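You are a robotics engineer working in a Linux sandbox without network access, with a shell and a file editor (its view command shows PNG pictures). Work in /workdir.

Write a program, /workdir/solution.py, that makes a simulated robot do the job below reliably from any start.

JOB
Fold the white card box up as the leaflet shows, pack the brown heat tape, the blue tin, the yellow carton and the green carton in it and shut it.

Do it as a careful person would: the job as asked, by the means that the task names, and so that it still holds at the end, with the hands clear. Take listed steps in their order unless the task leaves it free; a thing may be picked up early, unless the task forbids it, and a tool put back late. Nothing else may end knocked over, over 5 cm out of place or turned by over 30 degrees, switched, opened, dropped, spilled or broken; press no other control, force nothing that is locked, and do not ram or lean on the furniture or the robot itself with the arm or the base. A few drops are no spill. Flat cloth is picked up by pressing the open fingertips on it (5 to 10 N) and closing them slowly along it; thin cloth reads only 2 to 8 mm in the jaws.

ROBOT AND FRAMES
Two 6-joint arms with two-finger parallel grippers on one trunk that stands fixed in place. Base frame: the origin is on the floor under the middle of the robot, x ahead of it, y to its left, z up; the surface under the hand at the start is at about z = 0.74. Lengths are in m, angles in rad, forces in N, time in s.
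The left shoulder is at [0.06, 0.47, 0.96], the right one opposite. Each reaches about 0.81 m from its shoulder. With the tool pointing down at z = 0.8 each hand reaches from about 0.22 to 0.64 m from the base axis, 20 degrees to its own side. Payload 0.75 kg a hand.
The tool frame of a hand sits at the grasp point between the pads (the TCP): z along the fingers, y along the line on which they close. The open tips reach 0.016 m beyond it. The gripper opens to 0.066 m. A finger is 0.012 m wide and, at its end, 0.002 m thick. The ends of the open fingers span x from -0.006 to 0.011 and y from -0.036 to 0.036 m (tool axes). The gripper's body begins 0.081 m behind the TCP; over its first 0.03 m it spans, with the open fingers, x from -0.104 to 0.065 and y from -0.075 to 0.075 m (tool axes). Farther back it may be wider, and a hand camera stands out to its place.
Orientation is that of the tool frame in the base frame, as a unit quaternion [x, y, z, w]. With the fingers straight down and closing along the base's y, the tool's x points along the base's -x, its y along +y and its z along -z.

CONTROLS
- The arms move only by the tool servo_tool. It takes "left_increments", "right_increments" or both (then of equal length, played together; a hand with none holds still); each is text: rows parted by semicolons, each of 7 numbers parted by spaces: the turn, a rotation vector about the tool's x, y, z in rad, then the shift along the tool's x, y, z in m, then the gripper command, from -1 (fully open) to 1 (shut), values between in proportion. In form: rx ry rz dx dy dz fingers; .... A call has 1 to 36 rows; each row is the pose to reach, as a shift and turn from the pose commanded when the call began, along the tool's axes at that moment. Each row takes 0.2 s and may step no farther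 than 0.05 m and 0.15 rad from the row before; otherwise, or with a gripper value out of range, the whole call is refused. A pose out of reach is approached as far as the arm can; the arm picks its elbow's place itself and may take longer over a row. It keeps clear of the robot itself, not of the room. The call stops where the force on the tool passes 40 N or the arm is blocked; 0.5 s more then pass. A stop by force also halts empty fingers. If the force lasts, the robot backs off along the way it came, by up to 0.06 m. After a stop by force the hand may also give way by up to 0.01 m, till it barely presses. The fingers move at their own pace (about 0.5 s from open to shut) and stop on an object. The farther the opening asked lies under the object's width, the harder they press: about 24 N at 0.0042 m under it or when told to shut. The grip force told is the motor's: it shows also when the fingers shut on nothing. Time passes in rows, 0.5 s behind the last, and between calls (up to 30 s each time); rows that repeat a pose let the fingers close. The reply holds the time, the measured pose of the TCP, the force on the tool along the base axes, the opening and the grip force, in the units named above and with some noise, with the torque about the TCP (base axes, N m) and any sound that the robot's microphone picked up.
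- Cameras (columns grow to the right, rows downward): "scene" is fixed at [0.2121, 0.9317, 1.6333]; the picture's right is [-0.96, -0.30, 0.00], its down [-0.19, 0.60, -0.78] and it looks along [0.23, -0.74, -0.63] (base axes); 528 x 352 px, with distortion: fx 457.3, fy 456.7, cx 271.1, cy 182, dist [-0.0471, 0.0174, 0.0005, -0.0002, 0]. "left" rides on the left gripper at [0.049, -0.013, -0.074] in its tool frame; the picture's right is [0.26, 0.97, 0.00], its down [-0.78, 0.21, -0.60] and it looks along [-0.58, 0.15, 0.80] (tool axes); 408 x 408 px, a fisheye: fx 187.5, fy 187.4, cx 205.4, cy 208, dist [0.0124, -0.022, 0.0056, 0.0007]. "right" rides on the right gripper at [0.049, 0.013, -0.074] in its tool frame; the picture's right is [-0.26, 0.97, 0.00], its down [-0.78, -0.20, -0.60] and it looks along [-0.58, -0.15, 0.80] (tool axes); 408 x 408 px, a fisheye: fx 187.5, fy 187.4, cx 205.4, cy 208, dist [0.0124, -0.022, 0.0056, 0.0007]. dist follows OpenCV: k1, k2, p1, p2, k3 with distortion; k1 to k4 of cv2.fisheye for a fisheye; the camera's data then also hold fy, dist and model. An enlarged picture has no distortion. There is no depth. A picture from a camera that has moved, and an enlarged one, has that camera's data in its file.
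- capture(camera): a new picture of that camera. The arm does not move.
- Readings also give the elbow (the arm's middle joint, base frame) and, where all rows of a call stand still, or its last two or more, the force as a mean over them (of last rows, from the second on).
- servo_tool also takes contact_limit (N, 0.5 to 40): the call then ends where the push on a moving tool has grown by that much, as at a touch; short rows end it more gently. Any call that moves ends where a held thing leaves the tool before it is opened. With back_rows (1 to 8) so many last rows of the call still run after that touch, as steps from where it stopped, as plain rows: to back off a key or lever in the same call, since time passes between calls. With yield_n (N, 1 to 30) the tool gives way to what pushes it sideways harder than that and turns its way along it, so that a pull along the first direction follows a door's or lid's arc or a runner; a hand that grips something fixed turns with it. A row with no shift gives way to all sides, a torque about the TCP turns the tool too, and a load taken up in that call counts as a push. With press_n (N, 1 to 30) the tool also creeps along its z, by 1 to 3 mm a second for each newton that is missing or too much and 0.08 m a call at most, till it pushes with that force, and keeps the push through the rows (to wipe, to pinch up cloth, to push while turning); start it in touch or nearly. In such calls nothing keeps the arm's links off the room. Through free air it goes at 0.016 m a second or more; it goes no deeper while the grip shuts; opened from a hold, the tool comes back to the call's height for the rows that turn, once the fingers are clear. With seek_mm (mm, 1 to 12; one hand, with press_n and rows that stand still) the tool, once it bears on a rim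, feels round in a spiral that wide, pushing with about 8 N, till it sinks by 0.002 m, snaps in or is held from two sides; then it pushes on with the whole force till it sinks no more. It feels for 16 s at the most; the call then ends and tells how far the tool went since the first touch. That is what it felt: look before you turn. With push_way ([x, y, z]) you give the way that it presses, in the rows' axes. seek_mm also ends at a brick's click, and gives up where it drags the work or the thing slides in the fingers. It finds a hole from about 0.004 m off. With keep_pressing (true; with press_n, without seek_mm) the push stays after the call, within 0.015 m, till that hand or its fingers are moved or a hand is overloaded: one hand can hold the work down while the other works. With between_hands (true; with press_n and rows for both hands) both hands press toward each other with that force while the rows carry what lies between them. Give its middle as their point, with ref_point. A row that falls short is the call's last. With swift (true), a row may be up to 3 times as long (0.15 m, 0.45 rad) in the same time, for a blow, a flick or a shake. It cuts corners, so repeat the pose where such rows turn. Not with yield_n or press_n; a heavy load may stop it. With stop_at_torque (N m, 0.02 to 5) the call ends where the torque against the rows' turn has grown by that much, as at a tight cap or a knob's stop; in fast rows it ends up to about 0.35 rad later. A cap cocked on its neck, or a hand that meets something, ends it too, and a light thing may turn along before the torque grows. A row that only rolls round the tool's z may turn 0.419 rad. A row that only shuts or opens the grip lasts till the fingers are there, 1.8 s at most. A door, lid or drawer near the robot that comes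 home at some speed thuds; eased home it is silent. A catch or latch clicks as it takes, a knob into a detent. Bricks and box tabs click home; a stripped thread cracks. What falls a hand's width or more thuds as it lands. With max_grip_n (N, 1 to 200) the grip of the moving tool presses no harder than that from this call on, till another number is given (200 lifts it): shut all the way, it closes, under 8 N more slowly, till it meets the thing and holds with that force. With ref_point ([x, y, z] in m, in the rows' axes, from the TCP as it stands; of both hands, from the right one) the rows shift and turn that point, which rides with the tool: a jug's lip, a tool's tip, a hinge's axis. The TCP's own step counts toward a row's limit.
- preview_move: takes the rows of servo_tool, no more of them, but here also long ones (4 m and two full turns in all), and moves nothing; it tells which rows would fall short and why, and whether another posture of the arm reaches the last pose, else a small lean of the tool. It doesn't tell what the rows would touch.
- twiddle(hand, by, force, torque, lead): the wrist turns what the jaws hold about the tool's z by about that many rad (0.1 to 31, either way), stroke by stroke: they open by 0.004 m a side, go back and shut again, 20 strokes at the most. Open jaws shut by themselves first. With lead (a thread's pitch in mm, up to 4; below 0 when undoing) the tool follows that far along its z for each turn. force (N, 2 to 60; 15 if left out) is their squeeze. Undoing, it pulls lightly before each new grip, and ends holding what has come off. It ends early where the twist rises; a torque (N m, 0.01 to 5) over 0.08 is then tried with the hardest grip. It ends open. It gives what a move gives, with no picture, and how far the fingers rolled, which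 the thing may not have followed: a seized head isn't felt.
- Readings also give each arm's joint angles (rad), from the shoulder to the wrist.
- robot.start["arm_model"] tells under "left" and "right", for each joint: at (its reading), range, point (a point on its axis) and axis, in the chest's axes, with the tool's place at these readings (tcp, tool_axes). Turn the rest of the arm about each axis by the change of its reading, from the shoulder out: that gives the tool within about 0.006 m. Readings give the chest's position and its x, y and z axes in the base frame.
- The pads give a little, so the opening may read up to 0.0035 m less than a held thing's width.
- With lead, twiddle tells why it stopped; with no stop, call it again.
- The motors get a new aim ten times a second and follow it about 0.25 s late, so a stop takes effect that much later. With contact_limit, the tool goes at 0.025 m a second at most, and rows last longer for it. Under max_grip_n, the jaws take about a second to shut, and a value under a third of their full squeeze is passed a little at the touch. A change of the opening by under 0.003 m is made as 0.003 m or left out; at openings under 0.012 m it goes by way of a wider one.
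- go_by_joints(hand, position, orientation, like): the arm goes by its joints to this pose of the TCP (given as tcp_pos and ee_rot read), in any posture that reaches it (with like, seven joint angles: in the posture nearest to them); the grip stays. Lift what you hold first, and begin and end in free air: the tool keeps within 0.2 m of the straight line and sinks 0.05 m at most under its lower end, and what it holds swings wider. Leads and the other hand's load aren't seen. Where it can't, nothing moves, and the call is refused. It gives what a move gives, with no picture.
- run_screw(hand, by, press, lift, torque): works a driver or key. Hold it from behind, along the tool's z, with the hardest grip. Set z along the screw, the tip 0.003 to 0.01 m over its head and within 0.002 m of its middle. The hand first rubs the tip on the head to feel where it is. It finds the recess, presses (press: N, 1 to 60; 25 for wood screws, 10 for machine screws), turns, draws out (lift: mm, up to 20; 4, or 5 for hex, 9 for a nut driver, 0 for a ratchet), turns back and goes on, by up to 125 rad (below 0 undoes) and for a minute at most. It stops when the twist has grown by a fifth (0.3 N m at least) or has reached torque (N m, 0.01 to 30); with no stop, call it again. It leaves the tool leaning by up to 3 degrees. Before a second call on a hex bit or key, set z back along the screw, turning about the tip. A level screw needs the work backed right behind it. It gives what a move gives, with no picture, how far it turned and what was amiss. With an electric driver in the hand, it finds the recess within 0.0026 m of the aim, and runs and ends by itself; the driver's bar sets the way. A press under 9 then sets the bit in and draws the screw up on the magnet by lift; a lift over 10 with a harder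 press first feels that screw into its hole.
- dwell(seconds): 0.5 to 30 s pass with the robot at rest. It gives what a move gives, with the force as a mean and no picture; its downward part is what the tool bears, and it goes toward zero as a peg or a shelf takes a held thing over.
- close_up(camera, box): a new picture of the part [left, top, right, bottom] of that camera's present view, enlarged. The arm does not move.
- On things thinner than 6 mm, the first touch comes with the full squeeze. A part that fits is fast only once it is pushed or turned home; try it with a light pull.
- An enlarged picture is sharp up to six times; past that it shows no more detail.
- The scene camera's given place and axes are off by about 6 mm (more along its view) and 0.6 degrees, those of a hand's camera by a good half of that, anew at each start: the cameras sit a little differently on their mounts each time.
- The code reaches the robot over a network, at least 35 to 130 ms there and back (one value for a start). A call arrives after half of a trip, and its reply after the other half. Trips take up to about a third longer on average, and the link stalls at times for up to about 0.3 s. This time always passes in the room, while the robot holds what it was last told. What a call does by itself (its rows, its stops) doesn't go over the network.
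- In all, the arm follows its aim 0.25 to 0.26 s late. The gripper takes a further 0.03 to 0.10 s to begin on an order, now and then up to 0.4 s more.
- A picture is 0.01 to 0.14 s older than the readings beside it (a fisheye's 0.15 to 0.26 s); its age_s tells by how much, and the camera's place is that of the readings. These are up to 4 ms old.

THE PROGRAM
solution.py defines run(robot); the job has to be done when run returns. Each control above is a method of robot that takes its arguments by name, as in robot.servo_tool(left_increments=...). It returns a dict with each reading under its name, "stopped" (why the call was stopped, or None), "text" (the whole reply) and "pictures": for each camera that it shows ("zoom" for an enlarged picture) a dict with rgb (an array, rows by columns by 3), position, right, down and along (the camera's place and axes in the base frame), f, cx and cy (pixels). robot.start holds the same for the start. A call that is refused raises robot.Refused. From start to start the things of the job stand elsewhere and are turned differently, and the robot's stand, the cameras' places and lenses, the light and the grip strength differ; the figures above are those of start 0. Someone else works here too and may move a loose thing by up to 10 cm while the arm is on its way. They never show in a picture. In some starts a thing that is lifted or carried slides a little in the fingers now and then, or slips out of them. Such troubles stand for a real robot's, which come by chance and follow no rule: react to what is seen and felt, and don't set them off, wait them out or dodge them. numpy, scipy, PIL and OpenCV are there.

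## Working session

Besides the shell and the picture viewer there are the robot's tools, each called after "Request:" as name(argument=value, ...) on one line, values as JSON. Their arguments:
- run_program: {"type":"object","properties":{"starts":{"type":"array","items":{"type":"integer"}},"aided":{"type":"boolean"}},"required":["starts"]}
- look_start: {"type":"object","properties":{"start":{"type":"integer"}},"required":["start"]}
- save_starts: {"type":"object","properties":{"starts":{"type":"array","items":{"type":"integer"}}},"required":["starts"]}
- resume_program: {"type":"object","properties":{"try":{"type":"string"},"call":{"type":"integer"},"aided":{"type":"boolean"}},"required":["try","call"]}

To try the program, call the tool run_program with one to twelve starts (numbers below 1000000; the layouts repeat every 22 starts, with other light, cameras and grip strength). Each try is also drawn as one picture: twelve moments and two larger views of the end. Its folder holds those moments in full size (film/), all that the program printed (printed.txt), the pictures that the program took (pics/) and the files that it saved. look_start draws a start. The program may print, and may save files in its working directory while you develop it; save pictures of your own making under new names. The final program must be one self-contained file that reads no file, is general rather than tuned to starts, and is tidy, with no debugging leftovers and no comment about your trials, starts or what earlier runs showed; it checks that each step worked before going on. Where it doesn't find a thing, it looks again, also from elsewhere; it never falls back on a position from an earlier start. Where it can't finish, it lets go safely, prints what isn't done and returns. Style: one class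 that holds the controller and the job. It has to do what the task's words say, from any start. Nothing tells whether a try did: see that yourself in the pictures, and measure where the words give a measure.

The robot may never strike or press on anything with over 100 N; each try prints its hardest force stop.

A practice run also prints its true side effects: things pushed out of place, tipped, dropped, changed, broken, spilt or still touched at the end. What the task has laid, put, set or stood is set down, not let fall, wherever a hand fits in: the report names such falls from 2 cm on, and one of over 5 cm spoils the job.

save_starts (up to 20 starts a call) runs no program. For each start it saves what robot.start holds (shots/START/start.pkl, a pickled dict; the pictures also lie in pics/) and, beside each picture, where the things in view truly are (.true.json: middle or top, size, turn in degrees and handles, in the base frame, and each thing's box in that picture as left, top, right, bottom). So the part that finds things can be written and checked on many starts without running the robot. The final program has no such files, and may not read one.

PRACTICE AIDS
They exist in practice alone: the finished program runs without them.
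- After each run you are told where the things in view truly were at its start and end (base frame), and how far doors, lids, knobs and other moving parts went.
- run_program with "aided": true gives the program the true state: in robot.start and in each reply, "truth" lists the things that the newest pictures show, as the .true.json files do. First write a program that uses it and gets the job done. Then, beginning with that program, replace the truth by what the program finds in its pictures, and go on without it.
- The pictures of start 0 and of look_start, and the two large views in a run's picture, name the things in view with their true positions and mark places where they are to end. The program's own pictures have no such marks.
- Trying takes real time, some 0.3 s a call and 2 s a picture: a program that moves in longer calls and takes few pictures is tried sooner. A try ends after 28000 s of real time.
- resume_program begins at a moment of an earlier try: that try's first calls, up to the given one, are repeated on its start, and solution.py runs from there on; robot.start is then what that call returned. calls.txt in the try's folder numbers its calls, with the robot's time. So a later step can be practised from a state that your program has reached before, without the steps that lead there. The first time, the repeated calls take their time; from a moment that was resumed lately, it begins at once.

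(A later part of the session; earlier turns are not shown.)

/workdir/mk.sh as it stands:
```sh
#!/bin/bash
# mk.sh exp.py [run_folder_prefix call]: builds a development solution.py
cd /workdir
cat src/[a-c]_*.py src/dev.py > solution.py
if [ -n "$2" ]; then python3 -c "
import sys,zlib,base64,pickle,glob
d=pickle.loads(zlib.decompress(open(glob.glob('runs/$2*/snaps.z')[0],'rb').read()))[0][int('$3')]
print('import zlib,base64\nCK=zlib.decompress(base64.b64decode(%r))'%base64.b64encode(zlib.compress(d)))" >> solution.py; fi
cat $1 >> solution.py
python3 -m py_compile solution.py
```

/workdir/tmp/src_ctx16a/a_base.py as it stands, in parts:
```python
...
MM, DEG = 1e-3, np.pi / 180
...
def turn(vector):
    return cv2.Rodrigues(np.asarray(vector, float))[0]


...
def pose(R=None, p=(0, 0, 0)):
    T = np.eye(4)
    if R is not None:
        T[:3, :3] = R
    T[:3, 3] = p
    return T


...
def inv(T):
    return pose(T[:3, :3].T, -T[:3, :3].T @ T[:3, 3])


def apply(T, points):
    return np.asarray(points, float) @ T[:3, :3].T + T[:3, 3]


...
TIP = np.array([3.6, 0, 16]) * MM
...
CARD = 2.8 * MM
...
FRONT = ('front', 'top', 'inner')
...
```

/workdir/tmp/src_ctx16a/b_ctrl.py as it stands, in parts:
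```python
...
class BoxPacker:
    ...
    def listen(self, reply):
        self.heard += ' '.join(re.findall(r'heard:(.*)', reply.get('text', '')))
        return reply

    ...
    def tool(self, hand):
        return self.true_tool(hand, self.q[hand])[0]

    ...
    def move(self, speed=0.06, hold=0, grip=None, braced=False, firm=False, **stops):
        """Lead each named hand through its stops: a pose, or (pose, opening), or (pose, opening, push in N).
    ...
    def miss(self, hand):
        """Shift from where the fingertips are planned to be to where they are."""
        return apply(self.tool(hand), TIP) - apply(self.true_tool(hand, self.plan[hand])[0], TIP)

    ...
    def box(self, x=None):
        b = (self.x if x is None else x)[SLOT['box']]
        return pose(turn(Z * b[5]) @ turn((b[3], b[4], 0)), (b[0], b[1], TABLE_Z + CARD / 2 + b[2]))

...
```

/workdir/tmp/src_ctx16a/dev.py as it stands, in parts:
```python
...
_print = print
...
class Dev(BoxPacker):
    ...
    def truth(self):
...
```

Request:
run_program(starts=[68,59,39,56], aided=true)

```text
start 68: the program ran to its end; ended at 536 s after 263 calls; force stops 0; side effects: none; picture: runs/086_start68/film.png
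truly, at the start (base frame, m): white card box middle [0.352, 0.134, 0.741], turned 164.0 degrees; brown heat tape middle [0.574, 0.191, 0.748], turned -129.0 degrees; white card box inside top [0.352, 0.132, 0.743], turned 164.0 degrees; blue tin middle [0.549, 0.085, 0.748], turned -55.0 degrees; yellow carton middle [0.557, -0.014, 0.748], turned -149.0 degrees; green carton middle [0.562, -0.1, 0.748], turned 28.0 degrees; white card box inner wall middle [0.39, 0.264, 0.741], turned to 0.0 degrees (shut 90.0, open 0.0); white card box left lid wing middle [0.39, -0.063, 0.741], turned to 0.0 degrees (shut 90.0, open 0.0); white card box wall top middle [0.384, 0.243, 0.741], turned to 0.0 degrees (shut 90.0, open 0.0); white card box lid middle [0.303, -0.035, 0.741], turned to 0.0 degrees (shut 90.0, open 0.0); white card box front wall middle [0.377, 0.221, 0.741], turned to -0.0 degrees (shut 90.0, open 0.0); white card box lid flap middle [0.281, -0.113, 0.741], turned to 0.0 degrees (shut 90.0, open 0.0); white card box left front ear middle [0.474, 0.194, 0.741], turned to 0.0 degrees (shut 90.0, open 0.0); white card box left back ear middle [0.424, 0.02, 0.741], turned to 0.0 degrees (shut 90.0, open 0.0); white card box back wall middle [0.327, 0.047, 0.741], turned to -0.0 degrees (shut 90.0, open 0.0); white card box right front ear middle [0.281, 0.25, 0.741], turned to 0.0 degrees (shut 90.0, open 0.0)
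truly, at the end (base frame, m): white card box middle [0.382, 0.053, 0.742], turned 176.0 degrees; brown heat tape middle [0.574, 0.191, 0.748], turned -129.0 degrees; white card box inside top [0.382, 0.052, 0.743], turned 176.0 degrees; blue tin middle [0.568, 0.087, 0.748], turned -55.0 degrees; yellow carton middle [0.557, -0.014, 0.748], turned -149.0 degrees; green carton middle [0.562, -0.1, 0.748], turned 28.0 degrees; folded pink t-shirt middle [0.401, 0.444, 0.771], turned -89.0 degrees; foam ring middle [0.393, -0.385, 0.768], turned -90.0 degrees; folded grey t-shirt middle [0.398, 0.448, 0.75], turned -91.0 degrees; foam ring middle [0.317, -0.385, 0.768], turned -90.0 degrees; large sealer lid middle [0.406, -0.385, 0.752], turned to 180.0 degrees (shut 0.0, open 180.0); large vacuum sealer middle [0.303, -0.385, 0.758], turned -90.0 degrees; brass thumb nut middle [0.275, -0.263, 0.773], turned -90.0 degrees; white card box lid flap middle [0.367, -0.203, 0.742], turned to 0.1 degrees (shut 90.0, open 0.0); new heater bar middle [0.503, -0.385, 0.746], turned -90.0 degrees; new rubber strip middle [0.548, -0.385, 0.747], turned -90.0 degrees
truly, parts that move: white card box inner wall turns from 90 (shut) to 0 (open) degrees: 0 at the start, 0 to 110.8 on the way, 88.6 at the end; white card box left lid wing turns from 90 (shut) to 0 (open) degrees: 0 at the start, 0 to 0.1 on the way, 0.1 at the end; white card box wall top turns from 90 (shut) to 0 (open) degrees: 0 at the start, -0.2 to 96.8 on the way, 90.4 at the end; white card box lid turns from 90 (shut) to 0 (open) degrees: 0 at the start, -0.2 to 0.4 on the way, -0.1 at the end; white card box front wall turns from 90 (shut) to 0 (open) degrees: -0 at the start, -0.2 to 90.7 on the way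, 89.2 at the end; white card box lid flap turns from 90 (shut) to 0 (open) degrees: 0 at the start, 0 to 0.2 on the way, 0.1 at the end; white card box left front ear turns from 90 (shut) to 0 (open) degrees: 0 at the start, -37.6 to 167.7 on the way, 89.5 at the end; white card box left back ear turns from 90 (shut) to 0 (open) degrees: 0 at the start, -37.5 to 167.1 on the way, 91.3 at the end
FAIL stage 4 KeyError()

start 59: the program ran to its end; ended at 516 s after 249 calls; force stops 0; side effects: none; picture: runs/086_start59/film.png
truly, at the start (base frame, m): white card box middle [0.371, 0.103, 0.741], turned 162.0 degrees; brown heat tape middle [0.555, 0.273, 0.748], turned -93.0 degrees; white card box inside top [0.371, 0.101, 0.743], turned 162.0 degrees; blue tin middle [0.602, 0.161, 0.748], turned 115.0 degrees; yellow carton middle [0.576, 0.048, 0.748], turned -33.0 degrees; green carton middle [0.516, -0.056, 0.748], turned 12.0 degrees; white card box lid middle [0.317, -0.065, 0.741], turned to -0.0 degrees (shut 90.0, open 0.0); white card box left lid wing middle [0.403, -0.095, 0.741], turned to 0.0 degrees (shut 90.0, open 0.0); white card box lid flap middle [0.292, -0.142, 0.741], turned to 0.0 degrees (shut 90.0, open 0.0); folded pink t-shirt middle [0.451, 0.444, 0.771], turned -89.0 degrees; white card box inner wall middle [0.413, 0.232, 0.741], turned to 0.0 degrees (shut 90.0, open 0.0); white card box back wall middle [0.343, 0.017, 0.741], turned to -0.0 degrees (shut 90.0, open 0.0); brass thumb nut middle [0.325, -0.263, 0.773], turned -90.0 degrees; white card box wall top middle [0.406, 0.211, 0.741], turned to 0.0 degrees (shut 90.0, open 0.0); white card box right lid wing middle [0.23, -0.039, 0.741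], turned to 0.0 degrees (shut 90.0, open 0.0); white card box left back ear middle [0.439, -0.013, 0.741], turned to 0.0 degrees (shut 90.0, open 0.0)
truly, at the end (base frame, m): white card box middle [0.382, 0.057, 0.741], turned 173.0 degrees; brown heat tape middle [0.555, 0.273, 0.748], turned -93.0 degrees; white card box inside top [0.382, 0.056, 0.743], turned 173.0 degrees; blue tin middle [0.602, 0.161, 0.748], turned 115.0 degrees; yellow carton middle [0.576, 0.048, 0.748], turned -33.0 degrees; green carton middle [0.541, -0.05, 0.748], turned 13.0 degrees; foam ring middle [0.367, -0.385, 0.768], turned -90.0 degrees; brass thumb nut middle [0.325, -0.263, 0.773], turned -90.0 degrees; folded pink t-shirt middle [0.451, 0.444, 0.771], turned -89.0 degrees; foam ring middle [0.443, -0.385, 0.768], turned -90.0 degrees; large vacuum sealer middle [0.353, -0.385, 0.758], turned -90.0 degrees; folded grey t-shirt middle [0.448, 0.447, 0.75], turned -91.0 degrees; large sealer lid middle [0.456, -0.385, 0.752], turned to 180.0 degrees (shut 0.0, open 180.0); white card box lid flap middle [0.35, -0.198, 0.742], turned to 0.2 degrees (shut 90.0, open 0.0); brass thumb nut middle [0.325, -0.507, 0.773], turned -90.0 degrees; new heater bar middle [0.553, -0.385, 0.746], turned -90.0 degrees
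truly, parts that move: white card box lid turns from 90 (shut) to 0 (open) degrees: -0 at the start, -0.1 to 0.3 on the way, -0.1 at the end; white card box left lid wing turns from 90 (shut) to 0 (open) degrees: 0 at the start, 0 to 0.5 on the way, 0.4 at the end; white card box lid flap turns from 90 (shut) to 0 (open) degrees: 0 at the start, 0 to 0.2 on the way, 0.2 at the end; white card box inner wall turns from 90 (shut) to 0 (open) degrees: 0 at the start, 0 to 111.1 on the way, 88.4 at the end; white card box back wall turns from 90 (shut) to 0 (open) degrees: -0 at the start, -0.4 to 0.3 on the way, 0.1 at the end; white card box wall top turns from 90 (shut) to 0 (open) degrees: 0 at the start, 0 to 97 on the way, 90.5 at the end; white card box right lid wing turns from 90 (shut) to 0 (open) degrees: 0 at the start, 0 to 0.1 on the way, 0.1 at the end; white card box left back ear turns from 90 (shut) to 0 (open) degrees: 0 at the start, -29.9 to 165.7 on the way, 90.6 at the end
FAIL stage 4 KeyError()

start 39: the program ran to its end; ended at 651 s after 322 calls; force stops 0; side effects: none; picture: runs/086_start39/film.png
truly, at the start (base frame, m): white card box middle [0.327, 0.089, 0.741], turned 143.0 degrees; brown heat tape middle [0.541, 0.21, 0.748], turned -47.0 degrees; white card box inside top [0.326, 0.087, 0.743], turned 143.0 degrees; blue tin middle [0.561, 0.11, 0.748], turned -15.0 degrees; yellow carton middle [0.554, 0.027, 0.748], turned -128.0 degrees; green carton middle [0.501, -0.15, 0.748], turned -54.0 degrees; folded pink t-shirt middle [0.401, 0.394, 0.771], turned -89.0 degrees; white card box left lid wing middle [0.291, -0.109, 0.741], turned to 0.0 degrees (shut 90.0, open 0.0); white card box left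 back ear middle [0.352, -0.044, 0.741], turned to 0.0 degrees (shut 90.0, open 0.0); folded grey t-shirt middle [0.398, 0.397, 0.75], turned -91.0 degrees; white card box lid middle [0.22, -0.051, 0.741], turned to -0.0 degrees (shut 90.0, open 0.0); white card box back wall middle [0.272, 0.017, 0.741], turned to -0.0 degrees (shut 90.0, open 0.0); white card box left side middle [0.407, 0.028, 0.741], turned to 0.0 degrees (shut 90.0, open 0.0); white card box inner wall middle [0.409, 0.196, 0.741], turned to 0.0 degrees (shut 90.0, open 0.0); white card box lid flap middle [0.171, -0.116, 0.741], turned to 0.0 degrees (shut 90.0, open 0.0); brass thumb nut middle [0.275, -0.313, 0.773], turned -90.0 degrees
truly, at the end (base frame, m): white card box middle [0.38, 0.059, 0.742], turned 176.0 degrees; brown heat tape middle [0.541, 0.21, 0.748], turned -47.0 degrees; white card box inside top [0.38, 0.058, 0.743], turned 176.0 degrees; blue tin middle [0.561, 0.11, 0.748], turned -15.0 degrees; yellow carton middle [0.554, 0.027, 0.748], turned -128.0 degrees; green carton middle [0.533, -0.132, 0.748], turned -54.0 degrees; folded pink t-shirt middle [0.401, 0.394, 0.771], turned -89.0 degrees; folded grey t-shirt middle [0.398, 0.397, 0.75], turned -91.0 degrees; brass thumb nut middle [0.275, -0.313, 0.773], turned -90.0 degrees; foam ring middle [0.393, -0.435, 0.768], turned -90.0 degrees; foam ring middle [0.317, -0.435, 0.768], turned -90.0 degrees; large sealer lid middle [0.406, -0.435, 0.752], turned to 180.0 degrees (shut 0.0, open 180.0); large vacuum sealer middle [0.303, -0.435, 0.758], turned -90.0 degrees; white card box lid flap middle [0.363, -0.197, 0.742], turned to 0.3 degrees (shut 90.0, open 0.0); new heater bar middle [0.503, -0.435, 0.746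], turned -90.0 degrees; new rubber strip middle [0.548, -0.435, 0.747], turned -90.0 degrees
truly, parts that move: white card box left lid wing turns from 90 (shut) to 0 (open) degrees: 0 at the start, -0.3 to 0.3 on the way, 0.2 at the end; white card box left back ear turns from 90 (shut) to 0 (open) degrees: 0 at the start, -44 to 166.5 on the way, 90.9 at the end; white card box lid turns from 90 (shut) to 0 (open) degrees: -0 at the start, -0.2 to 0.1 on the way, -0.1 at the end; white card box back wall turns from 90 (shut) to 0 (open) degrees: -0 at the start, -0 to 1.1 on the way, 0.1 at the end; white card box left side turns from 90 (shut) to 0 (open) degrees: 0 at the start, 0 to 150.6 on the way, 89.2 at the end; white card box inner wall turns from 90 (shut) to 0 (open) degrees: 0 at the start, 0 to 110.3 on the way, 90.1 at the end; white card box lid flap turns from 90 (shut) to 0 (open) degrees: 0 at the start, 0 to 0.4 on the way, 0.3 at the end; large sealer lid turns from 0 (shut) to 180 (open) degrees: 180 at the start, 180 to 180 on the way, 180 at the end
FAIL stage 4 KeyError()

start 56: the program ran to its end; ended at 570 s after 285 calls; force stops 0; side effects: none; picture: runs/086_start56/film.png
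truly, at the start (base frame, m): white card box middle [0.415, 0.065, 0.741], turned -174.0 degrees; brown heat tape middle [0.593, 0.211, 0.748], turned -105.0 degrees; white card box inside top [0.415, 0.063, 0.743], turned -174.0 degrees; blue tin middle [0.602, 0.139, 0.748], turned -97.0 degrees; yellow carton middle [0.584, 0.072, 0.748], turned -9.0 degrees; green carton middle [0.594, -0.055, 0.748], turned -77.0 degrees; white card box inner wall middle [0.402, 0.199, 0.741], turned to 0.0 degrees (shut 90.0, open 0.0); white card box wall top middle [0.404, 0.177, 0.741], turned to 0.0 degrees (shut 90.0, open 0.0); white card box front wall middle [0.406, 0.155, 0.741], turned to -0.0 degrees (shut 90.0, open 0.0); white card box right lid wing middle [0.342, -0.122, 0.741], turned to 0.0 degrees (shut 90.0, open 0.0); white card box right front ear middle [0.306, 0.146, 0.741], turned to 0.0 degrees (shut 90.0, open 0.0); white card box right back ear middle [0.324, -0.035, 0.741], turned to 0.0 degrees (shut 90.0, open 0.0); white card box lid middle [0.433, -0.111, 0.741], turned to 0.0 degrees (shut 90.0, open 0.0); white card box left front ear middle [0.506, 0.166, 0.741], turned to 0.0 degrees (shut 90.0, open 0.0); white card box back wall middle [0.424, -0.026, 0.741], turned to -0.0 degrees (shut 90.0, open 0.0); white card box lid flap middle [0.441, -0.191, 0.741], turned to 0.0 degrees (shut 90.0, open 0.0)
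truly, at the end (base frame, m): white card box middle [0.387, 0.058, 0.742], turned 178.0 degrees; brown heat tape middle [0.593, 0.211, 0.748], turned -105.0 degrees; white card box inside top [0.387, 0.057, 0.743], turned 178.0 degrees; blue tin middle [0.602, 0.139, 0.748], turned -97.0 degrees; yellow carton middle [0.584, 0.072, 0.748], turned -9.0 degrees; green carton middle [0.594, -0.055, 0.748], turned -77.0 degrees; brass thumb nut middle [0.375, -0.313, 0.773], turned -90.0 degrees; foam ring middle [0.417, -0.435, 0.768], turned -90.0 degrees; folded pink t-shirt middle [0.501, 0.394, 0.771], turned -89.0 degrees; large vacuum sealer middle [0.403, -0.435, 0.758], turned -90.0 degrees; folded grey t-shirt middle [0.498, 0.397, 0.75], turned -91.0 degrees; white card box lid flap middle [0.378, -0.199, 0.742], turned to 0.3 degrees (shut 90.0, open 0.0); foam ring middle [0.493, -0.435, 0.768], turned -90.0 degrees; large sealer lid middle [0.506, -0.435, 0.752], turned to 180.0 degrees (shut 0.0, open 180.0); brass thumb nut middle [0.375, -0.557, 0.773], turned -90.0 degrees; white card box lid middle [0.381, -0.118, 0.742], turned to -0.2 degrees (shut 90.0, open 0.0)
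truly, parts that move: white card box inner wall turns from 90 (shut) to 0 (open) degrees: 0 at the start, -0.1 to 109.1 on the way, 89.7 at the end; white card box wall top turns from 90 (shut) to 0 (open) degrees: 0 at the start, 0 to 97.6 on the way, 89.3 at the end; white card box front wall turns from 90 (shut) to 0 (open) degrees: -0 at the start, -0.2 to 90.7 on the way, 89.2 at the end; white card box right lid wing turns from 90 (shut) to 0 (open) degrees: 0 at the start, 0 to 0.3 on the way, 0.2 at the end; white card box right front ear turns from 90 (shut) to 0 (open) degrees: 0 at the start, -47.9 to 165 on the way, 89.5 at the end; white card box right back ear turns from 90 (shut) to 0 (open) degrees: 0 at the start, -47.8 to 161.3 on the way, 87.7 at the end; white card box lid turns from 90 (shut) to 0 (open) degrees: 0 at the start, -0.2 to 0.3 on the way, -0.2 at the end; white card box left front ear turns from 90 (shut) to 0 (open) degrees: 0 at the start, -28.5 to 169.4 on the way, 89.5 at the end
FAIL stage 4 KeyError()
```

```bash
cd /workdir; for s in 68 59 39 56; do echo "== $s"; sed -n '/CHECKPOINT before roll/,/CHECKPOINT folding the front/p' runs/086_start$s/log.txt | cut -c1-200; grep -B2 -m1 "CHECKPOINT before roll" runs/086_start$s/log.txt | head -2 | cut -c1-200; done
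```

```text
== 68
CHECKPOINT before roll call 232 t 476.7
  #237 down | front 87 | top 72 | inner 49 (T+8 +0)
   #238 low l w 20.0/7N miss [0.1 2.5 0.8] F [-8 10  4]
  #239 low | top 96 | inner 62 | side- 90 | front ear+ 90 (T+8 +0)
   #241 deep l w 26.1/3N miss [ 3.2 -0.3  5.8] F [-7  7  8]
  #242 deep | front 91 | inner 56 | side+ 90 (T+8 +0)
   #244 pried l w 8.7/22N miss [ 3.7 -1.1  5.6] F [ 7 -9 -1]
  #245 pried | top 69 | inner 111 | side+ 89 | side- 88 (T+8 -1)
   #246 back l w 9.0/22N miss [ 3.6 -0.5  5.4] F [-6  7  8]
  #247 back | top 78 | inner 102 (T+8 -1)
   #248 back l w 9.0/23N miss [ 3.9 -0.6  5.3] F [-5  6 17]
  #249 back (T+8 -1)
  #250 heard: click, click
   #250 back l w 9.0/23N miss [ 3.9 -0.7  5.1] F [-5  6 25]
  #251 back (T+8 -1)
#254 roll_front l 376 52 -4.1 fit 0.91/148 (T+7 +1 +0) | front 89 | inner 100
   #257 drift r 6.4 mm 0.40 deg
   #259 seat l w 65.5/0N miss [ 0.6  1.4 -2.4] F [ 1  1 24]
  #260 seat | top 90 | inner 89 (T+7 +1)
CHECKPOINT folding the front wall call 263 t 535.5
   #230 swung l w 40.3/1N miss [-0.7 -1.4  0.5] F [-2  5  5]
#232 raise_front l 374 54 -3.9 fit 0.79/175 (T+8 +0 +1) | front 46 | top 10/T2 | inner 9/T20
== 59
CHECKPOINT before roll call 220 t 461.1
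  #226 down | front 91 | top 82 | inner 37 | front ear+ 96 | front ear- 95 (T+3 -1)
   #227 low l w 20.8/17N miss [ 0.6  1.8 -0.2] F [-10  12   6]
  #228 low | top 97 | inner 58 | side+ 90 | side- 90 | front ear+ 91 | front ear- 91 (T+3 -1)
   #230 deep l w 24.8/6N miss [2.7 0.7 5.2] F [-7  7 10]
  #231 deep | inner 56 (T+4 -1)
   #233 pried l w 8.5/26N miss [ 3.0 -0.8  5.0] F [ 7 -5  1]
  #234 pried | top 69 | inner 111 | side+ 89 | front ear+ 90 | front ear- 90 (T+4 -2)
  #235 heard: click, click
   #235 back l w 9.0/28N miss [ 3.2 -0.0  5.0] F [-5  5 12]
  #236 back | top 80 | inner 101 (T+4 -2)
#239 roll_front l 379 58 -7.2 fit 0.86/184 (T+3 -1 +0) | front 89 | inner 100
   #245 seat l w 66.0/1N miss [ 1.0 -0.4 -2.3] F [-2  2 25]
  #246 seat | top 90 | inner 88 (T+3 -1)
CHECKPOINT folding the front wall call 249 t 515.8
   #218 swung l w 40.5/2N miss [ 1.2 -0.9  0.3] F [-1  2  5]
#220 raise_front l 378 59 -7.0 fit 0.82/180 (T+3 -1 -0) | front 48 | top 9/T4 | inner 8/T17
== 39
CHECKPOINT before roll call 290 t 589.1
  #295 down | front 86 | top 87 | inner 32 (T+1 +5)
   #296 low l w 19.6/8N miss [1.9 3.1 2.4] F [-9 10  6]
  #297 low | front 88 | top 98 | inner 58 (T+1 +5)
   #299 deep l w 24.1/5N miss [4.9 1.5 7.3] F [-6  8 10]
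  #300 deep (T+1 +5)
   #302 pried l w 8.5/26N miss [ 5.4 -0.8  5.4] F [ 8 -8 -2]
  #303 pried | front 90 | top 70 | inner 110 (T+2 +5)
   #304 back l w 8.8/28N miss [ 5.5 -0.0  5.7] F [-6  8  7]
  #305 back | top 78 | inner 102 (T+2 +5)
   #306 back l w 8.8/27N miss [ 5.7 -0.0  5.7] F [-5  6 16]
  #307 back (T+2 +5)
  #308 heard: click, click
   #308 back l w 8.8/27N miss [5.7 0.1 5.6] F [-2  5 24]
  #309 back (T+2 +5)
#312 roll_front l 379 56 -4.3 fit 0.87/139 (T+1 +4 +0) | front 93/T89 | inner 99
   #318 seat l w 66.0/0N miss [-0.8 -0.8 -2.3] F [-4  2 27]
  #319 seat | front 91 | top 89 | inner 90 (T+1 +4)
CHECKPOINT folding the front wall call 322 t 651.4
   #288 swung l w 39.9/1N miss [ 0.1  0.3 -0.4] F [-7  9  3]
#290 raise_front l 378 55 -4.2 fit 0.70/163 (T+1 +5 +0) | front 47 | top 9/T4 | inner 8/T15
== 56
CHECKPOINT before roll call 257 t 512.9
  #262 down | front 86 | top 79 | inner 42 | front ear+ 91 (T+6 +4)
   #263 low l w 19.9/9N miss [-0.4  2.2  2.1] F [-10  11   6]
  #264 low | front 89 | top 97 | inner 57 | side+ 90 | side- 90 (T+6 +4)
   #266 deep l w 26.0/4N miss [2.7 0.0 6.5] F [-7  7  9]
  #267 deep | inner 56 (T+6 +4)
   #269 pried l w 8.5/26N miss [ 3.3 -1.1  5.5] F [ 7 -8 -2]
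  #270 pried | top 71 | inner 109 | side+ 88 | side- 88 | front ear+ 90 (T+6 +4)
  #271 heard: click, click
   #271 back l w 8.9/27N miss [ 3.3 -0.5  5.7] F [-7  9  6]
  #272 back | top 80 | inner 101 (T+6 +4)
#275 roll_front l 382 52 -2.7 fit 0.84/142 (T+5 +6 +1) | inner 100 | back ear+ 92/T89
   #281 seat l w 66.0/0N miss [-0.1  0.6 -2.3] F [ 1 -3 26]
  #282 seat | top 89 | inner 90 (T+5 +6)
CHECKPOINT folding the front wall call 285 t 569.5
   #255 swung l w 40.6/0N miss [ 0.5 -0.7  0.6] F [-3  4  4]
#257 raise_front l 381 54 -2.6 fit 0.68/154 (T+6 +4 +1) | front 47 | top 9/T4 | inner 9/T17 | back ear+ 92/T89
```

```bash
cd /workdir; cat > exp/lk.py <<'E'


def see(j, tag):
    n0 = len(j.heard); j.listen(j.robot.capture(camera='left')); t = j.truth(); B = j.box()[:3, :3].T
    z = B @ j.tool('left')[:3, 2]
    _print('%-14s' % tag, *['%s %s' % (n, t.get(n)) for n in FRONT], 'clicks', j.heard.count('click'), 'w %.1f/%.0fN' % (j.opening['left'] * 1000, j.reply['left_grip_force']),
           'lean %.1f' % (-np.arcsin(z[1]) / DEG), 'tip', apply(inv(j.box()) @ j.tool('left'), TIP) * 1000, 'F', np.round(B @ j.reply['left_force']), 'tilt', t.get('box', {}).get('tilt'))


def start(self):
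    def leaned(lean, width, squeeze=0.0, push=0.0):
        R = crease.frame[:3, :3] @ turn(Y * lean * DEG) @ crease.upright
        return pose(R, outer - R @ (TIP + crease.outer * width / 2 * Y)), width - squeeze, -push * Z
    crease = self.crease('front', towards=-X)
    outer = apply(crease.frame, (CARD / 2, 0, 7 * MM))
    self.move(speed=0.03, hold=2, left=leaned(-5, 25 * MM))
    outer[2] -= np.clip(self.miss('left')[2], -3 * MM, 6 * MM)
    self.move(speed=0.03, hold=1, left=leaned(-5, 25 * MM))
    return leaned


def pry(self, leaned, leans=(-5, -5, -4, -2, 1, 3), shut=9 * MM):
    width = self.opening['left']
    self.move(speed=0.03, hold=1, left=leaned(-5, width, -MM))
    self.move(speed=0.02, hold=4, left=[leaned(lean, w, 6 * MM) for lean, w in zip(leans, np.linspace(width, shut, 7)[1:])])
    see(self, 'pried')
E
cat exp/lk.py > exp/e45.py; cat >> exp/e45.py <<'E'


def job(j):
    shut = 9 * MM
    leaned = start(j); pry(j, leaned)
    for lean in (-3, -5, -6.5, -8, -9.5, -11, -13):
        j.move(speed=0.02, hold=4, left=leaned(lean, shut, shut)); see(j, 'lean %s' % lean)
E
./mk.sh exp/e45.py 086_start68 239
```

```text
(no output)
```

Request:
resume_program(try="086_start68", call=239, aided=true)

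```text
start 68: the program ran to its end; ended at 516 s after 19 calls; force stops 0; side effects: spares box is still touched; spares box front is still touched; spares box inner is still touched; picture: runs/087_start68/film.png
truly, at the start (base frame, m): white card box middle [0.352, 0.134, 0.741], turned 164.0 degrees; brown heat tape middle [0.574, 0.191, 0.748], turned -129.0 degrees; white card box inside top [0.352, 0.132, 0.743], turned 164.0 degrees; blue tin middle [0.549, 0.085, 0.748], turned -55.0 degrees; yellow carton middle [0.557, -0.014, 0.748], turned -149.0 degrees; green carton middle [0.562, -0.1, 0.748], turned 28.0 degrees; white card box inner wall middle [0.39, 0.264, 0.741], turned to 0.0 degrees (shut 90.0, open 0.0); white card box left lid wing middle [0.39, -0.063, 0.741], turned to 0.0 degrees (shut 90.0, open 0.0); white card box wall top middle [0.384, 0.243, 0.741], turned to 0.0 degrees (shut 90.0, open 0.0); white card box lid middle [0.303, -0.035, 0.741], turned to 0.0 degrees (shut 90.0, open 0.0); white card box front wall middle [0.377, 0.221, 0.741], turned to -0.0 degrees (shut 90.0, open 0.0); white card box lid flap middle [0.281, -0.113, 0.741], turned to 0.0 degrees (shut 90.0, open 0.0); white card box left front ear middle [0.474, 0.194, 0.741], turned to 0.0 degrees (shut 90.0, open 0.0); white card box left back ear middle [0.424, 0.02, 0.741], turned to 0.0 degrees (shut 90.0, open 0.0); white card box back wall middle [0.327, 0.047, 0.741], turned to -0.0 degrees (shut 90.0, open 0.0); white card box right front ear middle [0.281, 0.25, 0.741], turned to 0.0 degrees (shut 90.0, open 0.0)
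truly, at the end (base frame, m): white card box middle [0.383, 0.053, 0.741], turned 176.0 degrees; brown heat tape middle [0.574, 0.191, 0.748], turned -129.0 degrees; white card box inside top [0.383, 0.051, 0.743], turned 176.0 degrees; blue tin middle [0.568, 0.087, 0.748], turned -55.0 degrees; yellow carton middle [0.557, -0.014, 0.748], turned -149.0 degrees; green carton middle [0.562, -0.1, 0.748], turned 28.0 degrees; white card box inner wall middle [0.387, 0.117, 0.762], turned to 99.7 degrees (shut 90.0, open 0.0); white card box front wall middle [0.388, 0.124, 0.761], turned to 90.7 degrees (shut 90.0, open 0.0); white card box wall top middle [0.387, 0.12, 0.78], turned to 80.9 degrees (shut 90.0, open 0.0); white card box back wall middle [0.377, -0.038, 0.741], turned to 0.3 degrees (shut 90.0, open 0.0); white card box right back ear middle [0.318, -0.012, 0.761], turned to 89.6 degrees (shut 90.0, open 0.0); white card box left back ear middle [0.438, -0.019, 0.761], turned to 91.3 degrees (shut 90.0, open 0.0); white card box right side middle [0.301, 0.058, 0.761], turned to 88.4 degrees (shut 90.0, open 0.0); white card box left side middle [0.465, 0.047, 0.761], turned to 88.7 degrees (shut 90.0, open 0.0); white card box lid middle [0.371, -0.123, 0.742], turned to -0.2 degrees (shut 90.0, open 0.0); white card box right lid wing middle [0.28, -0.12, 0.742], turned to 0.2 degrees (shut 90.0, open 0.0)
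truly, parts that move: white card box inner wall turns from 90 (shut) to 0 (open) degrees: 0 at the start, 0 to 111 on the way, 99.7 at the end; white card box left lid wing turns from 90 (shut) to 0 (open) degrees: 0 at the start, 0 to 0.1 on the way, 0.1 at the end; white card box wall top turns from 90 (shut) to 0 (open) degrees: 0 at the start, -0.2 to 96.9 on the way, 80.9 at the end; white card box lid turns from 90 (shut) to 0 (open) degrees: 0 at the start, -0.2 to 0.4 on the way, -0.2 at the end; white card box front wall turns from 90 (shut) to 0 (open) degrees: -0 at the start, -0.2 to 90.7 on the way, 90.7 at the end; white card box lid flap turns from 90 (shut) to 0 (open) degrees: 0 at the start, 0 to 0.2 on the way, 0.1 at the end; white card box left front ear turns from 90 (shut) to 0 (open) degrees: 0 at the start, -37.6 to 167.7 on the way, 90 at the end; white card box left back ear turns from 90 (shut) to 0 (open) degrees: 0 at the start, -37.5 to 167.1 on the way, 91.3 at the end
pried          front 90.0 top 69.1 inner 111.0 clicks 0 w 8.7/23N lean 3.2 tip [ 3.4 67.1  7.6] F [ 6.0 -8.0 -1.0] tilt 0
lean -3        front 90.6 top 75.8 inner 104.6 clicks 0 w 8.4/22N lean -2.9 tip [ 3.7 67.6  7.2] F [-7.0  7.0  7.0] tilt 0
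lean -5        front 90.6 top 78.2 inner 102.3 clicks 0 w 8.7/23N lean -4.8 tip [ 3.5 67.8  6.9] F [-6.0  8.0  7.0] tilt 0
lean -6.5      front 90.6 top 79.4 inner 101.2 clicks 2 w 9.0/24N lean -6.1 tip [ 3.6 67.9  6.9] F [-7.0  8.0  6.0] tilt 0
lean -8        front 90.7 top 79.8 inner 100.8 clicks 2 w 9.3/25N lean -7.8 tip [ 3.6 68.1  6.9] F [-6.0  8.0  7.0] tilt 0
lean -9.5      front 90.7 top 80.2 inner 100.4 clicks 2 w 9.9/26N lean -9.1 tip [ 3.7 68.3  6.6] F [-7.0  9.0  7.0] tilt 0
lean -11       front 90.7 top 80.6 inner 100.1 clicks 2 w 10.7/28N lean -10.6 tip [ 3.9 68.3  6.6] F [-8.0 10.0  8.0] tilt 0
lean -13       front 90.7 top 80.9 inner 99.7 clicks 2 w 11.6/29N lean -12.6 tip [ 4.0 68.8  6.3] F [-5.0  7.0  9.0] tilt 0
```

```bash
cd /workdir; cat exp/lk.py > exp/e45.py; cat >> exp/e45.py <<'E'


def job(j):
    shut = 9 * MM
    leaned = start(j); pry(j, leaned)
    j.move(speed=0.02, hold=4, left=leaned(-4, shut, shut)); see(j, 'lean -4')
    j.move(speed=0.02, hold=4, left=leaned(-4, shut, shut, 8)); see(j, 'push 8')
    j.move(speed=0.02, hold=4, left=leaned(-4, shut, shut, 16)); see(j, 'push 16')
    j.move(speed=0.02, hold=4, grip=14, left=leaned(-4.2, shut, shut, 16)); see(j, 'grip 14')
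    j.move(speed=0.02, hold=4, grip=10, left=leaned(-4, shut, shut, 16)); see(j, 'grip 10')
    j.move(speed=0.02, hold=4, grip=7, left=leaned(-4.2, shut, shut, 16)); see(j, 'grip 7')
    j.move(speed=0.02, hold=4, left=leaned(-4, shut, shut, 16)); see(j, 'full')
    j.move(speed=0.02, hold=4, left=leaned(-9, shut, shut, 16)); see(j, 'lean -9')
E
./mk.sh exp/e45.py 086_start68 239
```

```text
(no output)
```

Request:
resume_program(try="086_start68", call=239, aided=true)

```text
start 68: the program ran to its end; ended at 517 s after 21 calls; force stops 0; side effects: spares box is still touched; spares box front is still touched; spares box inner is still touched; picture: runs/088_start68/film.png
truly, at the start (base frame, m): white card box middle [0.352, 0.134, 0.741], turned 164.0 degrees; brown heat tape middle [0.574, 0.191, 0.748], turned -129.0 degrees; white card box inside top [0.352, 0.132, 0.743], turned 164.0 degrees; blue tin middle [0.549, 0.085, 0.748], turned -55.0 degrees; yellow carton middle [0.557, -0.014, 0.748], turned -149.0 degrees; green carton middle [0.562, -0.1, 0.748], turned 28.0 degrees; white card box inner wall middle [0.39, 0.264, 0.741], turned to 0.0 degrees (shut 90.0, open 0.0); white card box left lid wing middle [0.39, -0.063, 0.741], turned to 0.0 degrees (shut 90.0, open 0.0); white card box wall top middle [0.384, 0.243, 0.741], turned to 0.0 degrees (shut 90.0, open 0.0); white card box lid middle [0.303, -0.035, 0.741], turned to 0.0 degrees (shut 90.0, open 0.0); white card box front wall middle [0.377, 0.221, 0.741], turned to -0.0 degrees (shut 90.0, open 0.0); white card box lid flap middle [0.281, -0.113, 0.741], turned to 0.0 degrees (shut 90.0, open 0.0); white card box left front ear middle [0.474,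 0.194, 0.741], turned to 0.0 degrees (shut 90.0, open 0.0); white card box left back ear middle [0.424, 0.02, 0.741], turned to 0.0 degrees (shut 90.0, open 0.0); white card box back wall middle [0.327, 0.047, 0.741], turned to -0.0 degrees (shut 90.0, open 0.0); white card box right front ear middle [0.281, 0.25, 0.741], turned to 0.0 degrees (shut 90.0, open 0.0)
truly, at the end (base frame, m): white card box middle [0.382, 0.053, 0.741], turned 176.0 degrees; brown heat tape middle [0.574, 0.191, 0.748], turned -129.0 degrees; white card box inside top [0.382, 0.051, 0.743], turned 176.0 degrees; blue tin middle [0.568, 0.087, 0.748], turned -55.0 degrees; yellow carton middle [0.557, -0.014, 0.748], turned -149.0 degrees; green carton middle [0.562, -0.1, 0.748], turned 28.0 degrees; white card box inner wall middle [0.386, 0.118, 0.762], turned to 100.8 degrees (shut 90.0, open 0.0); white card box front wall middle [0.387, 0.124, 0.761], turned to 90.7 degrees (shut 90.0, open 0.0); white card box wall top middle [0.387, 0.121, 0.78], turned to 79.8 degrees (shut 90.0, open 0.0); white card box back wall middle [0.377, -0.038, 0.741], turned to 0.3 degrees (shut 90.0, open 0.0); white card box right back ear middle [0.318, -0.011, 0.761], turned to 89.6 degrees (shut 90.0, open 0.0); white card box left back ear middle [0.438, -0.018, 0.761], turned to 91.3 degrees (shut 90.0, open 0.0); white card box right side middle [0.3, 0.058, 0.761], turned to 88.3 degrees (shut 90.0, open 0.0); white card box left side middle [0.464, 0.048, 0.761], turned to 88.5 degrees (shut 90.0, open 0.0); white card box lid middle [0.372, -0.123, 0.742], turned to -0.2 degrees (shut 90.0, open 0.0); white card box right lid wing middle [0.28, -0.12, 0.742], turned to 0.2 degrees (shut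 90.0, open 0.0)
truly, parts that move: white card box inner wall turns from 90 (shut) to 0 (open) degrees: 0 at the start, 0 to 109.5 on the way, 100.8 at the end; white card box left lid wing turns from 90 (shut) to 0 (open) degrees: 0 at the start, 0 to 0 on the way, 0 at the end; white card box wall top turns from 90 (shut) to 0 (open) degrees: 0 at the start, 0 to 96.9 on the way, 79.8 at the end; white card box lid turns from 90 (shut) to 0 (open) degrees: 0 at the start, -0.2 to 0 on the way, -0.2 at the end; white card box front wall turns from 90 (shut) to 0 (open) degrees: -0 at the start, -0 to 90.7 on the way, 90.7 at the end; white card box lid flap turns from 90 (shut) to 0 (open) degrees: 0 at the start, 0 to 0 on the way, 0 at the end; white card box left front ear turns from 90 (shut) to 0 (open) degrees: 0 at the start, 0 to 0 on the way, 0 at the end; white card box left back ear turns from 90 (shut) to 0 (open) degrees: 0 at the start, 0 to 91.3 on the way, 91.3 at the end
pried          front 89.9 top 70.7 inner 109.5 clicks 0 w 8.7/22N lean 3.0 tip [ 3.7 67.3  7.6] F [ 6.0 -8.0 -2.0] tilt 0
lean -4        front 90.6 top 78.1 inner 102.4 clicks 0 w 8.7/22N lean -3.8 tip [ 3.5 67.6  7.0] F [-7.0  9.0  8.0] tilt 0
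push 8         front 90.6 top 78.9 inner 101.7 clicks 0 w 8.7/22N lean -3.8 tip [ 3.5 67.6  6.9] F [ 4.0 -2.0 18.0] tilt 0
push 16        front 90.6 top 79.6 inner 101.0 clicks 2 w 8.7/22N lean -3.6 tip [ 3.8 67.7  6.2] F [ 4.0 -3.0 28.0] tilt 0
grip 14        front 90.6 top 79.7 inner 100.9 clicks 2 w 8.7/13N lean -3.9 tip [ 3.2 67.8  0.5] F [-1.0  3.0 19.0] tilt 0
grip 10        front 90.4 top 79.7 inner 100.9 clicks 2 w 9.0/9N lean -3.5 tip [ 2.9 67.8  0.6] F [  8.0 -10.0  10.0] tilt 0
grip 7         front 90.5 top 79.7 inner 100.9 clicks 2 w 9.0/9N lean -3.9 tip [ 3.0 67.8  0.5] F [-3.0  4.0 20.0] tilt 0
full           front 90.5 top 79.7 inner 100.9 clicks 2 w 8.4/29N lean -3.7 tip [ 2.9 67.7  0.5] F [ 6.0 -7.0 11.0] tilt 0
lean -9        front 90.7 top 79.8 inner 100.8 clicks 2 w 9.3/29N lean -8.3 tip [ 3.2 68.3  0.6] F [-4.0  9.0 21.0] tilt 0
```

```bash
cd /workdir; cat exp/lk.py > exp/e45.py; cat >> exp/e45.py <<'E'


def job(j):
    shut = 9 * MM
    leaned = start(j); pry(j, leaned, (-4, -3, -1, 1, 3, 5))
    for lean, push in ((-6, 0), (-9, 8), (-12, 14)):
        j.move(speed=0.02, hold=5, left=leaned(lean, shut, shut, push)); see(j, 'lean %s %s' % (lean, push))
E
./mk.sh exp/e45.py 086_start68 239
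```

```text
(no output)
```

Request:
resume_program(try="086_start68", call=239, aided=true)

```text
start 68: the program ran to its end; ended at 509 s after 11 calls; force stops 0; side effects: spares box is still touched; spares box front is still touched; spares box inner is still touched; picture: runs/089_start68/film.png
truly, at the start (base frame, m): white card box middle [0.352, 0.134, 0.741], turned 164.0 degrees; brown heat tape middle [0.574, 0.191, 0.748], turned -129.0 degrees; white card box inside top [0.352, 0.132, 0.743], turned 164.0 degrees; blue tin middle [0.549, 0.085, 0.748], turned -55.0 degrees; yellow carton middle [0.557, -0.014, 0.748], turned -149.0 degrees; green carton middle [0.562, -0.1, 0.748], turned 28.0 degrees; white card box inner wall middle [0.39, 0.264, 0.741], turned to 0.0 degrees (shut 90.0, open 0.0); white card box left lid wing middle [0.39, -0.063, 0.741], turned to 0.0 degrees (shut 90.0, open 0.0); white card box wall top middle [0.384, 0.243, 0.741], turned to 0.0 degrees (shut 90.0, open 0.0); white card box lid middle [0.303, -0.035, 0.741], turned to 0.0 degrees (shut 90.0, open 0.0); white card box front wall middle [0.377, 0.221, 0.741], turned to -0.0 degrees (shut 90.0, open 0.0); white card box lid flap middle [0.281, -0.113, 0.741], turned to 0.0 degrees (shut 90.0, open 0.0); white card box left front ear middle [0.474, 0.194, 0.741], turned to 0.0 degrees (shut 90.0, open 0.0); white card box left back ear middle [0.424, 0.02, 0.741], turned to 0.0 degrees (shut 90.0, open 0.0); white card box back wall middle [0.327, 0.047, 0.741], turned to -0.0 degrees (shut 90.0, open 0.0); white card box right front ear middle [0.281, 0.25, 0.741], turned to 0.0 degrees (shut 90.0, open 0.0)
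truly, at the end (base frame, m): white card box middle [0.383, 0.053, 0.741], turned 176.0 degrees; brown heat tape middle [0.574, 0.191, 0.748], turned -129.0 degrees; white card box inside top [0.382, 0.051, 0.743], turned 176.0 degrees; blue tin middle [0.568, 0.087, 0.748], turned -55.0 degrees; yellow carton middle [0.557, -0.014, 0.748], turned -149.0 degrees; green carton middle [0.562, -0.1, 0.748], turned 28.0 degrees; white card box inner wall middle [0.387, 0.118, 0.762], turned to 99.9 degrees (shut 90.0, open 0.0); white card box front wall middle [0.387, 0.124, 0.761], turned to 90.7 degrees (shut 90.0, open 0.0); white card box wall top middle [0.387, 0.121, 0.78], turned to 80.7 degrees (shut 90.0, open 0.0); white card box back wall middle [0.377, -0.038, 0.741], turned to 0.2 degrees (shut 90.0, open 0.0); white card box right back ear middle [0.318, -0.011, 0.761], turned to 89.6 degrees (shut 90.0, open 0.0); white card box left back ear middle [0.438, -0.018, 0.761], turned to 91.3 degrees (shut 90.0, open 0.0); white card box right side middle [0.301, 0.058, 0.761], turned to 88.3 degrees (shut 90.0, open 0.0); white card box left side middle [0.464, 0.048, 0.761], turned to 88.5 degrees (shut 90.0, open 0.0); white card box lid middle [0.372, -0.123, 0.742], turned to -0.2 degrees (shut 90.0, open 0.0); white card box right lid wing middle [0.28, -0.12, 0.742], turned to 0.2 degrees (shut 90.0, open 0.0)
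truly, parts that move: white card box inner wall turns from 90 (shut) to 0 (open) degrees: 0 at the start, 0 to 110.3 on the way, 99.9 at the end; white card box left lid wing turns from 90 (shut) to 0 (open) degrees: 0 at the start, 0 to 0 on the way, 0 at the end; white card box wall top turns from 90 (shut) to 0 (open) degrees: 0 at the start, 0 to 96.9 on the way, 80.7 at the end; white card box lid turns from 90 (shut) to 0 (open) degrees: 0 at the start, -0.2 to 0 on the way, -0.2 at the end; white card box front wall turns from 90 (shut) to 0 (open) degrees: -0 at the start, -0 to 90.7 on the way, 90.7 at the end; white card box lid flap turns from 90 (shut) to 0 (open) degrees: 0 at the start, 0 to 0 on the way, 0 at the end; white card box left front ear turns from 90 (shut) to 0 (open) degrees: 0 at the start, 0 to 0 on the way, 0 at the end; white card box left back ear turns from 90 (shut) to 0 (open) degrees: 0 at the start, 0 to 91.3 on the way, 91.3 at the end
pried          front 89.9 top 69.8 inner 110.3 clicks 0 w 8.7/29N lean 5.1 tip [ 3.6 67.3  8.4] F [ 6.0 -8.0 -1.0] tilt 0
lean -6 0      front 90.6 top 79.7 inner 100.9 clicks 2 w 8.7/29N lean -5.6 tip [ 3.4 67.8  7.5] F [-6.0  8.0  7.0] tilt 0
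lean -9 8      front 90.7 top 80.2 inner 100.4 clicks 2 w 9.6/29N lean -8.5 tip [ 3.7 68.1  7.3] F [-4.0  7.0 18.0] tilt 0
lean -12 14    front 90.7 top 80.7 inner 99.9 clicks 2 w 11.0/29N lean -11.3 tip [ 3.8 68.7  6.9] F [-9.0 12.0 29.0] tilt 0
```

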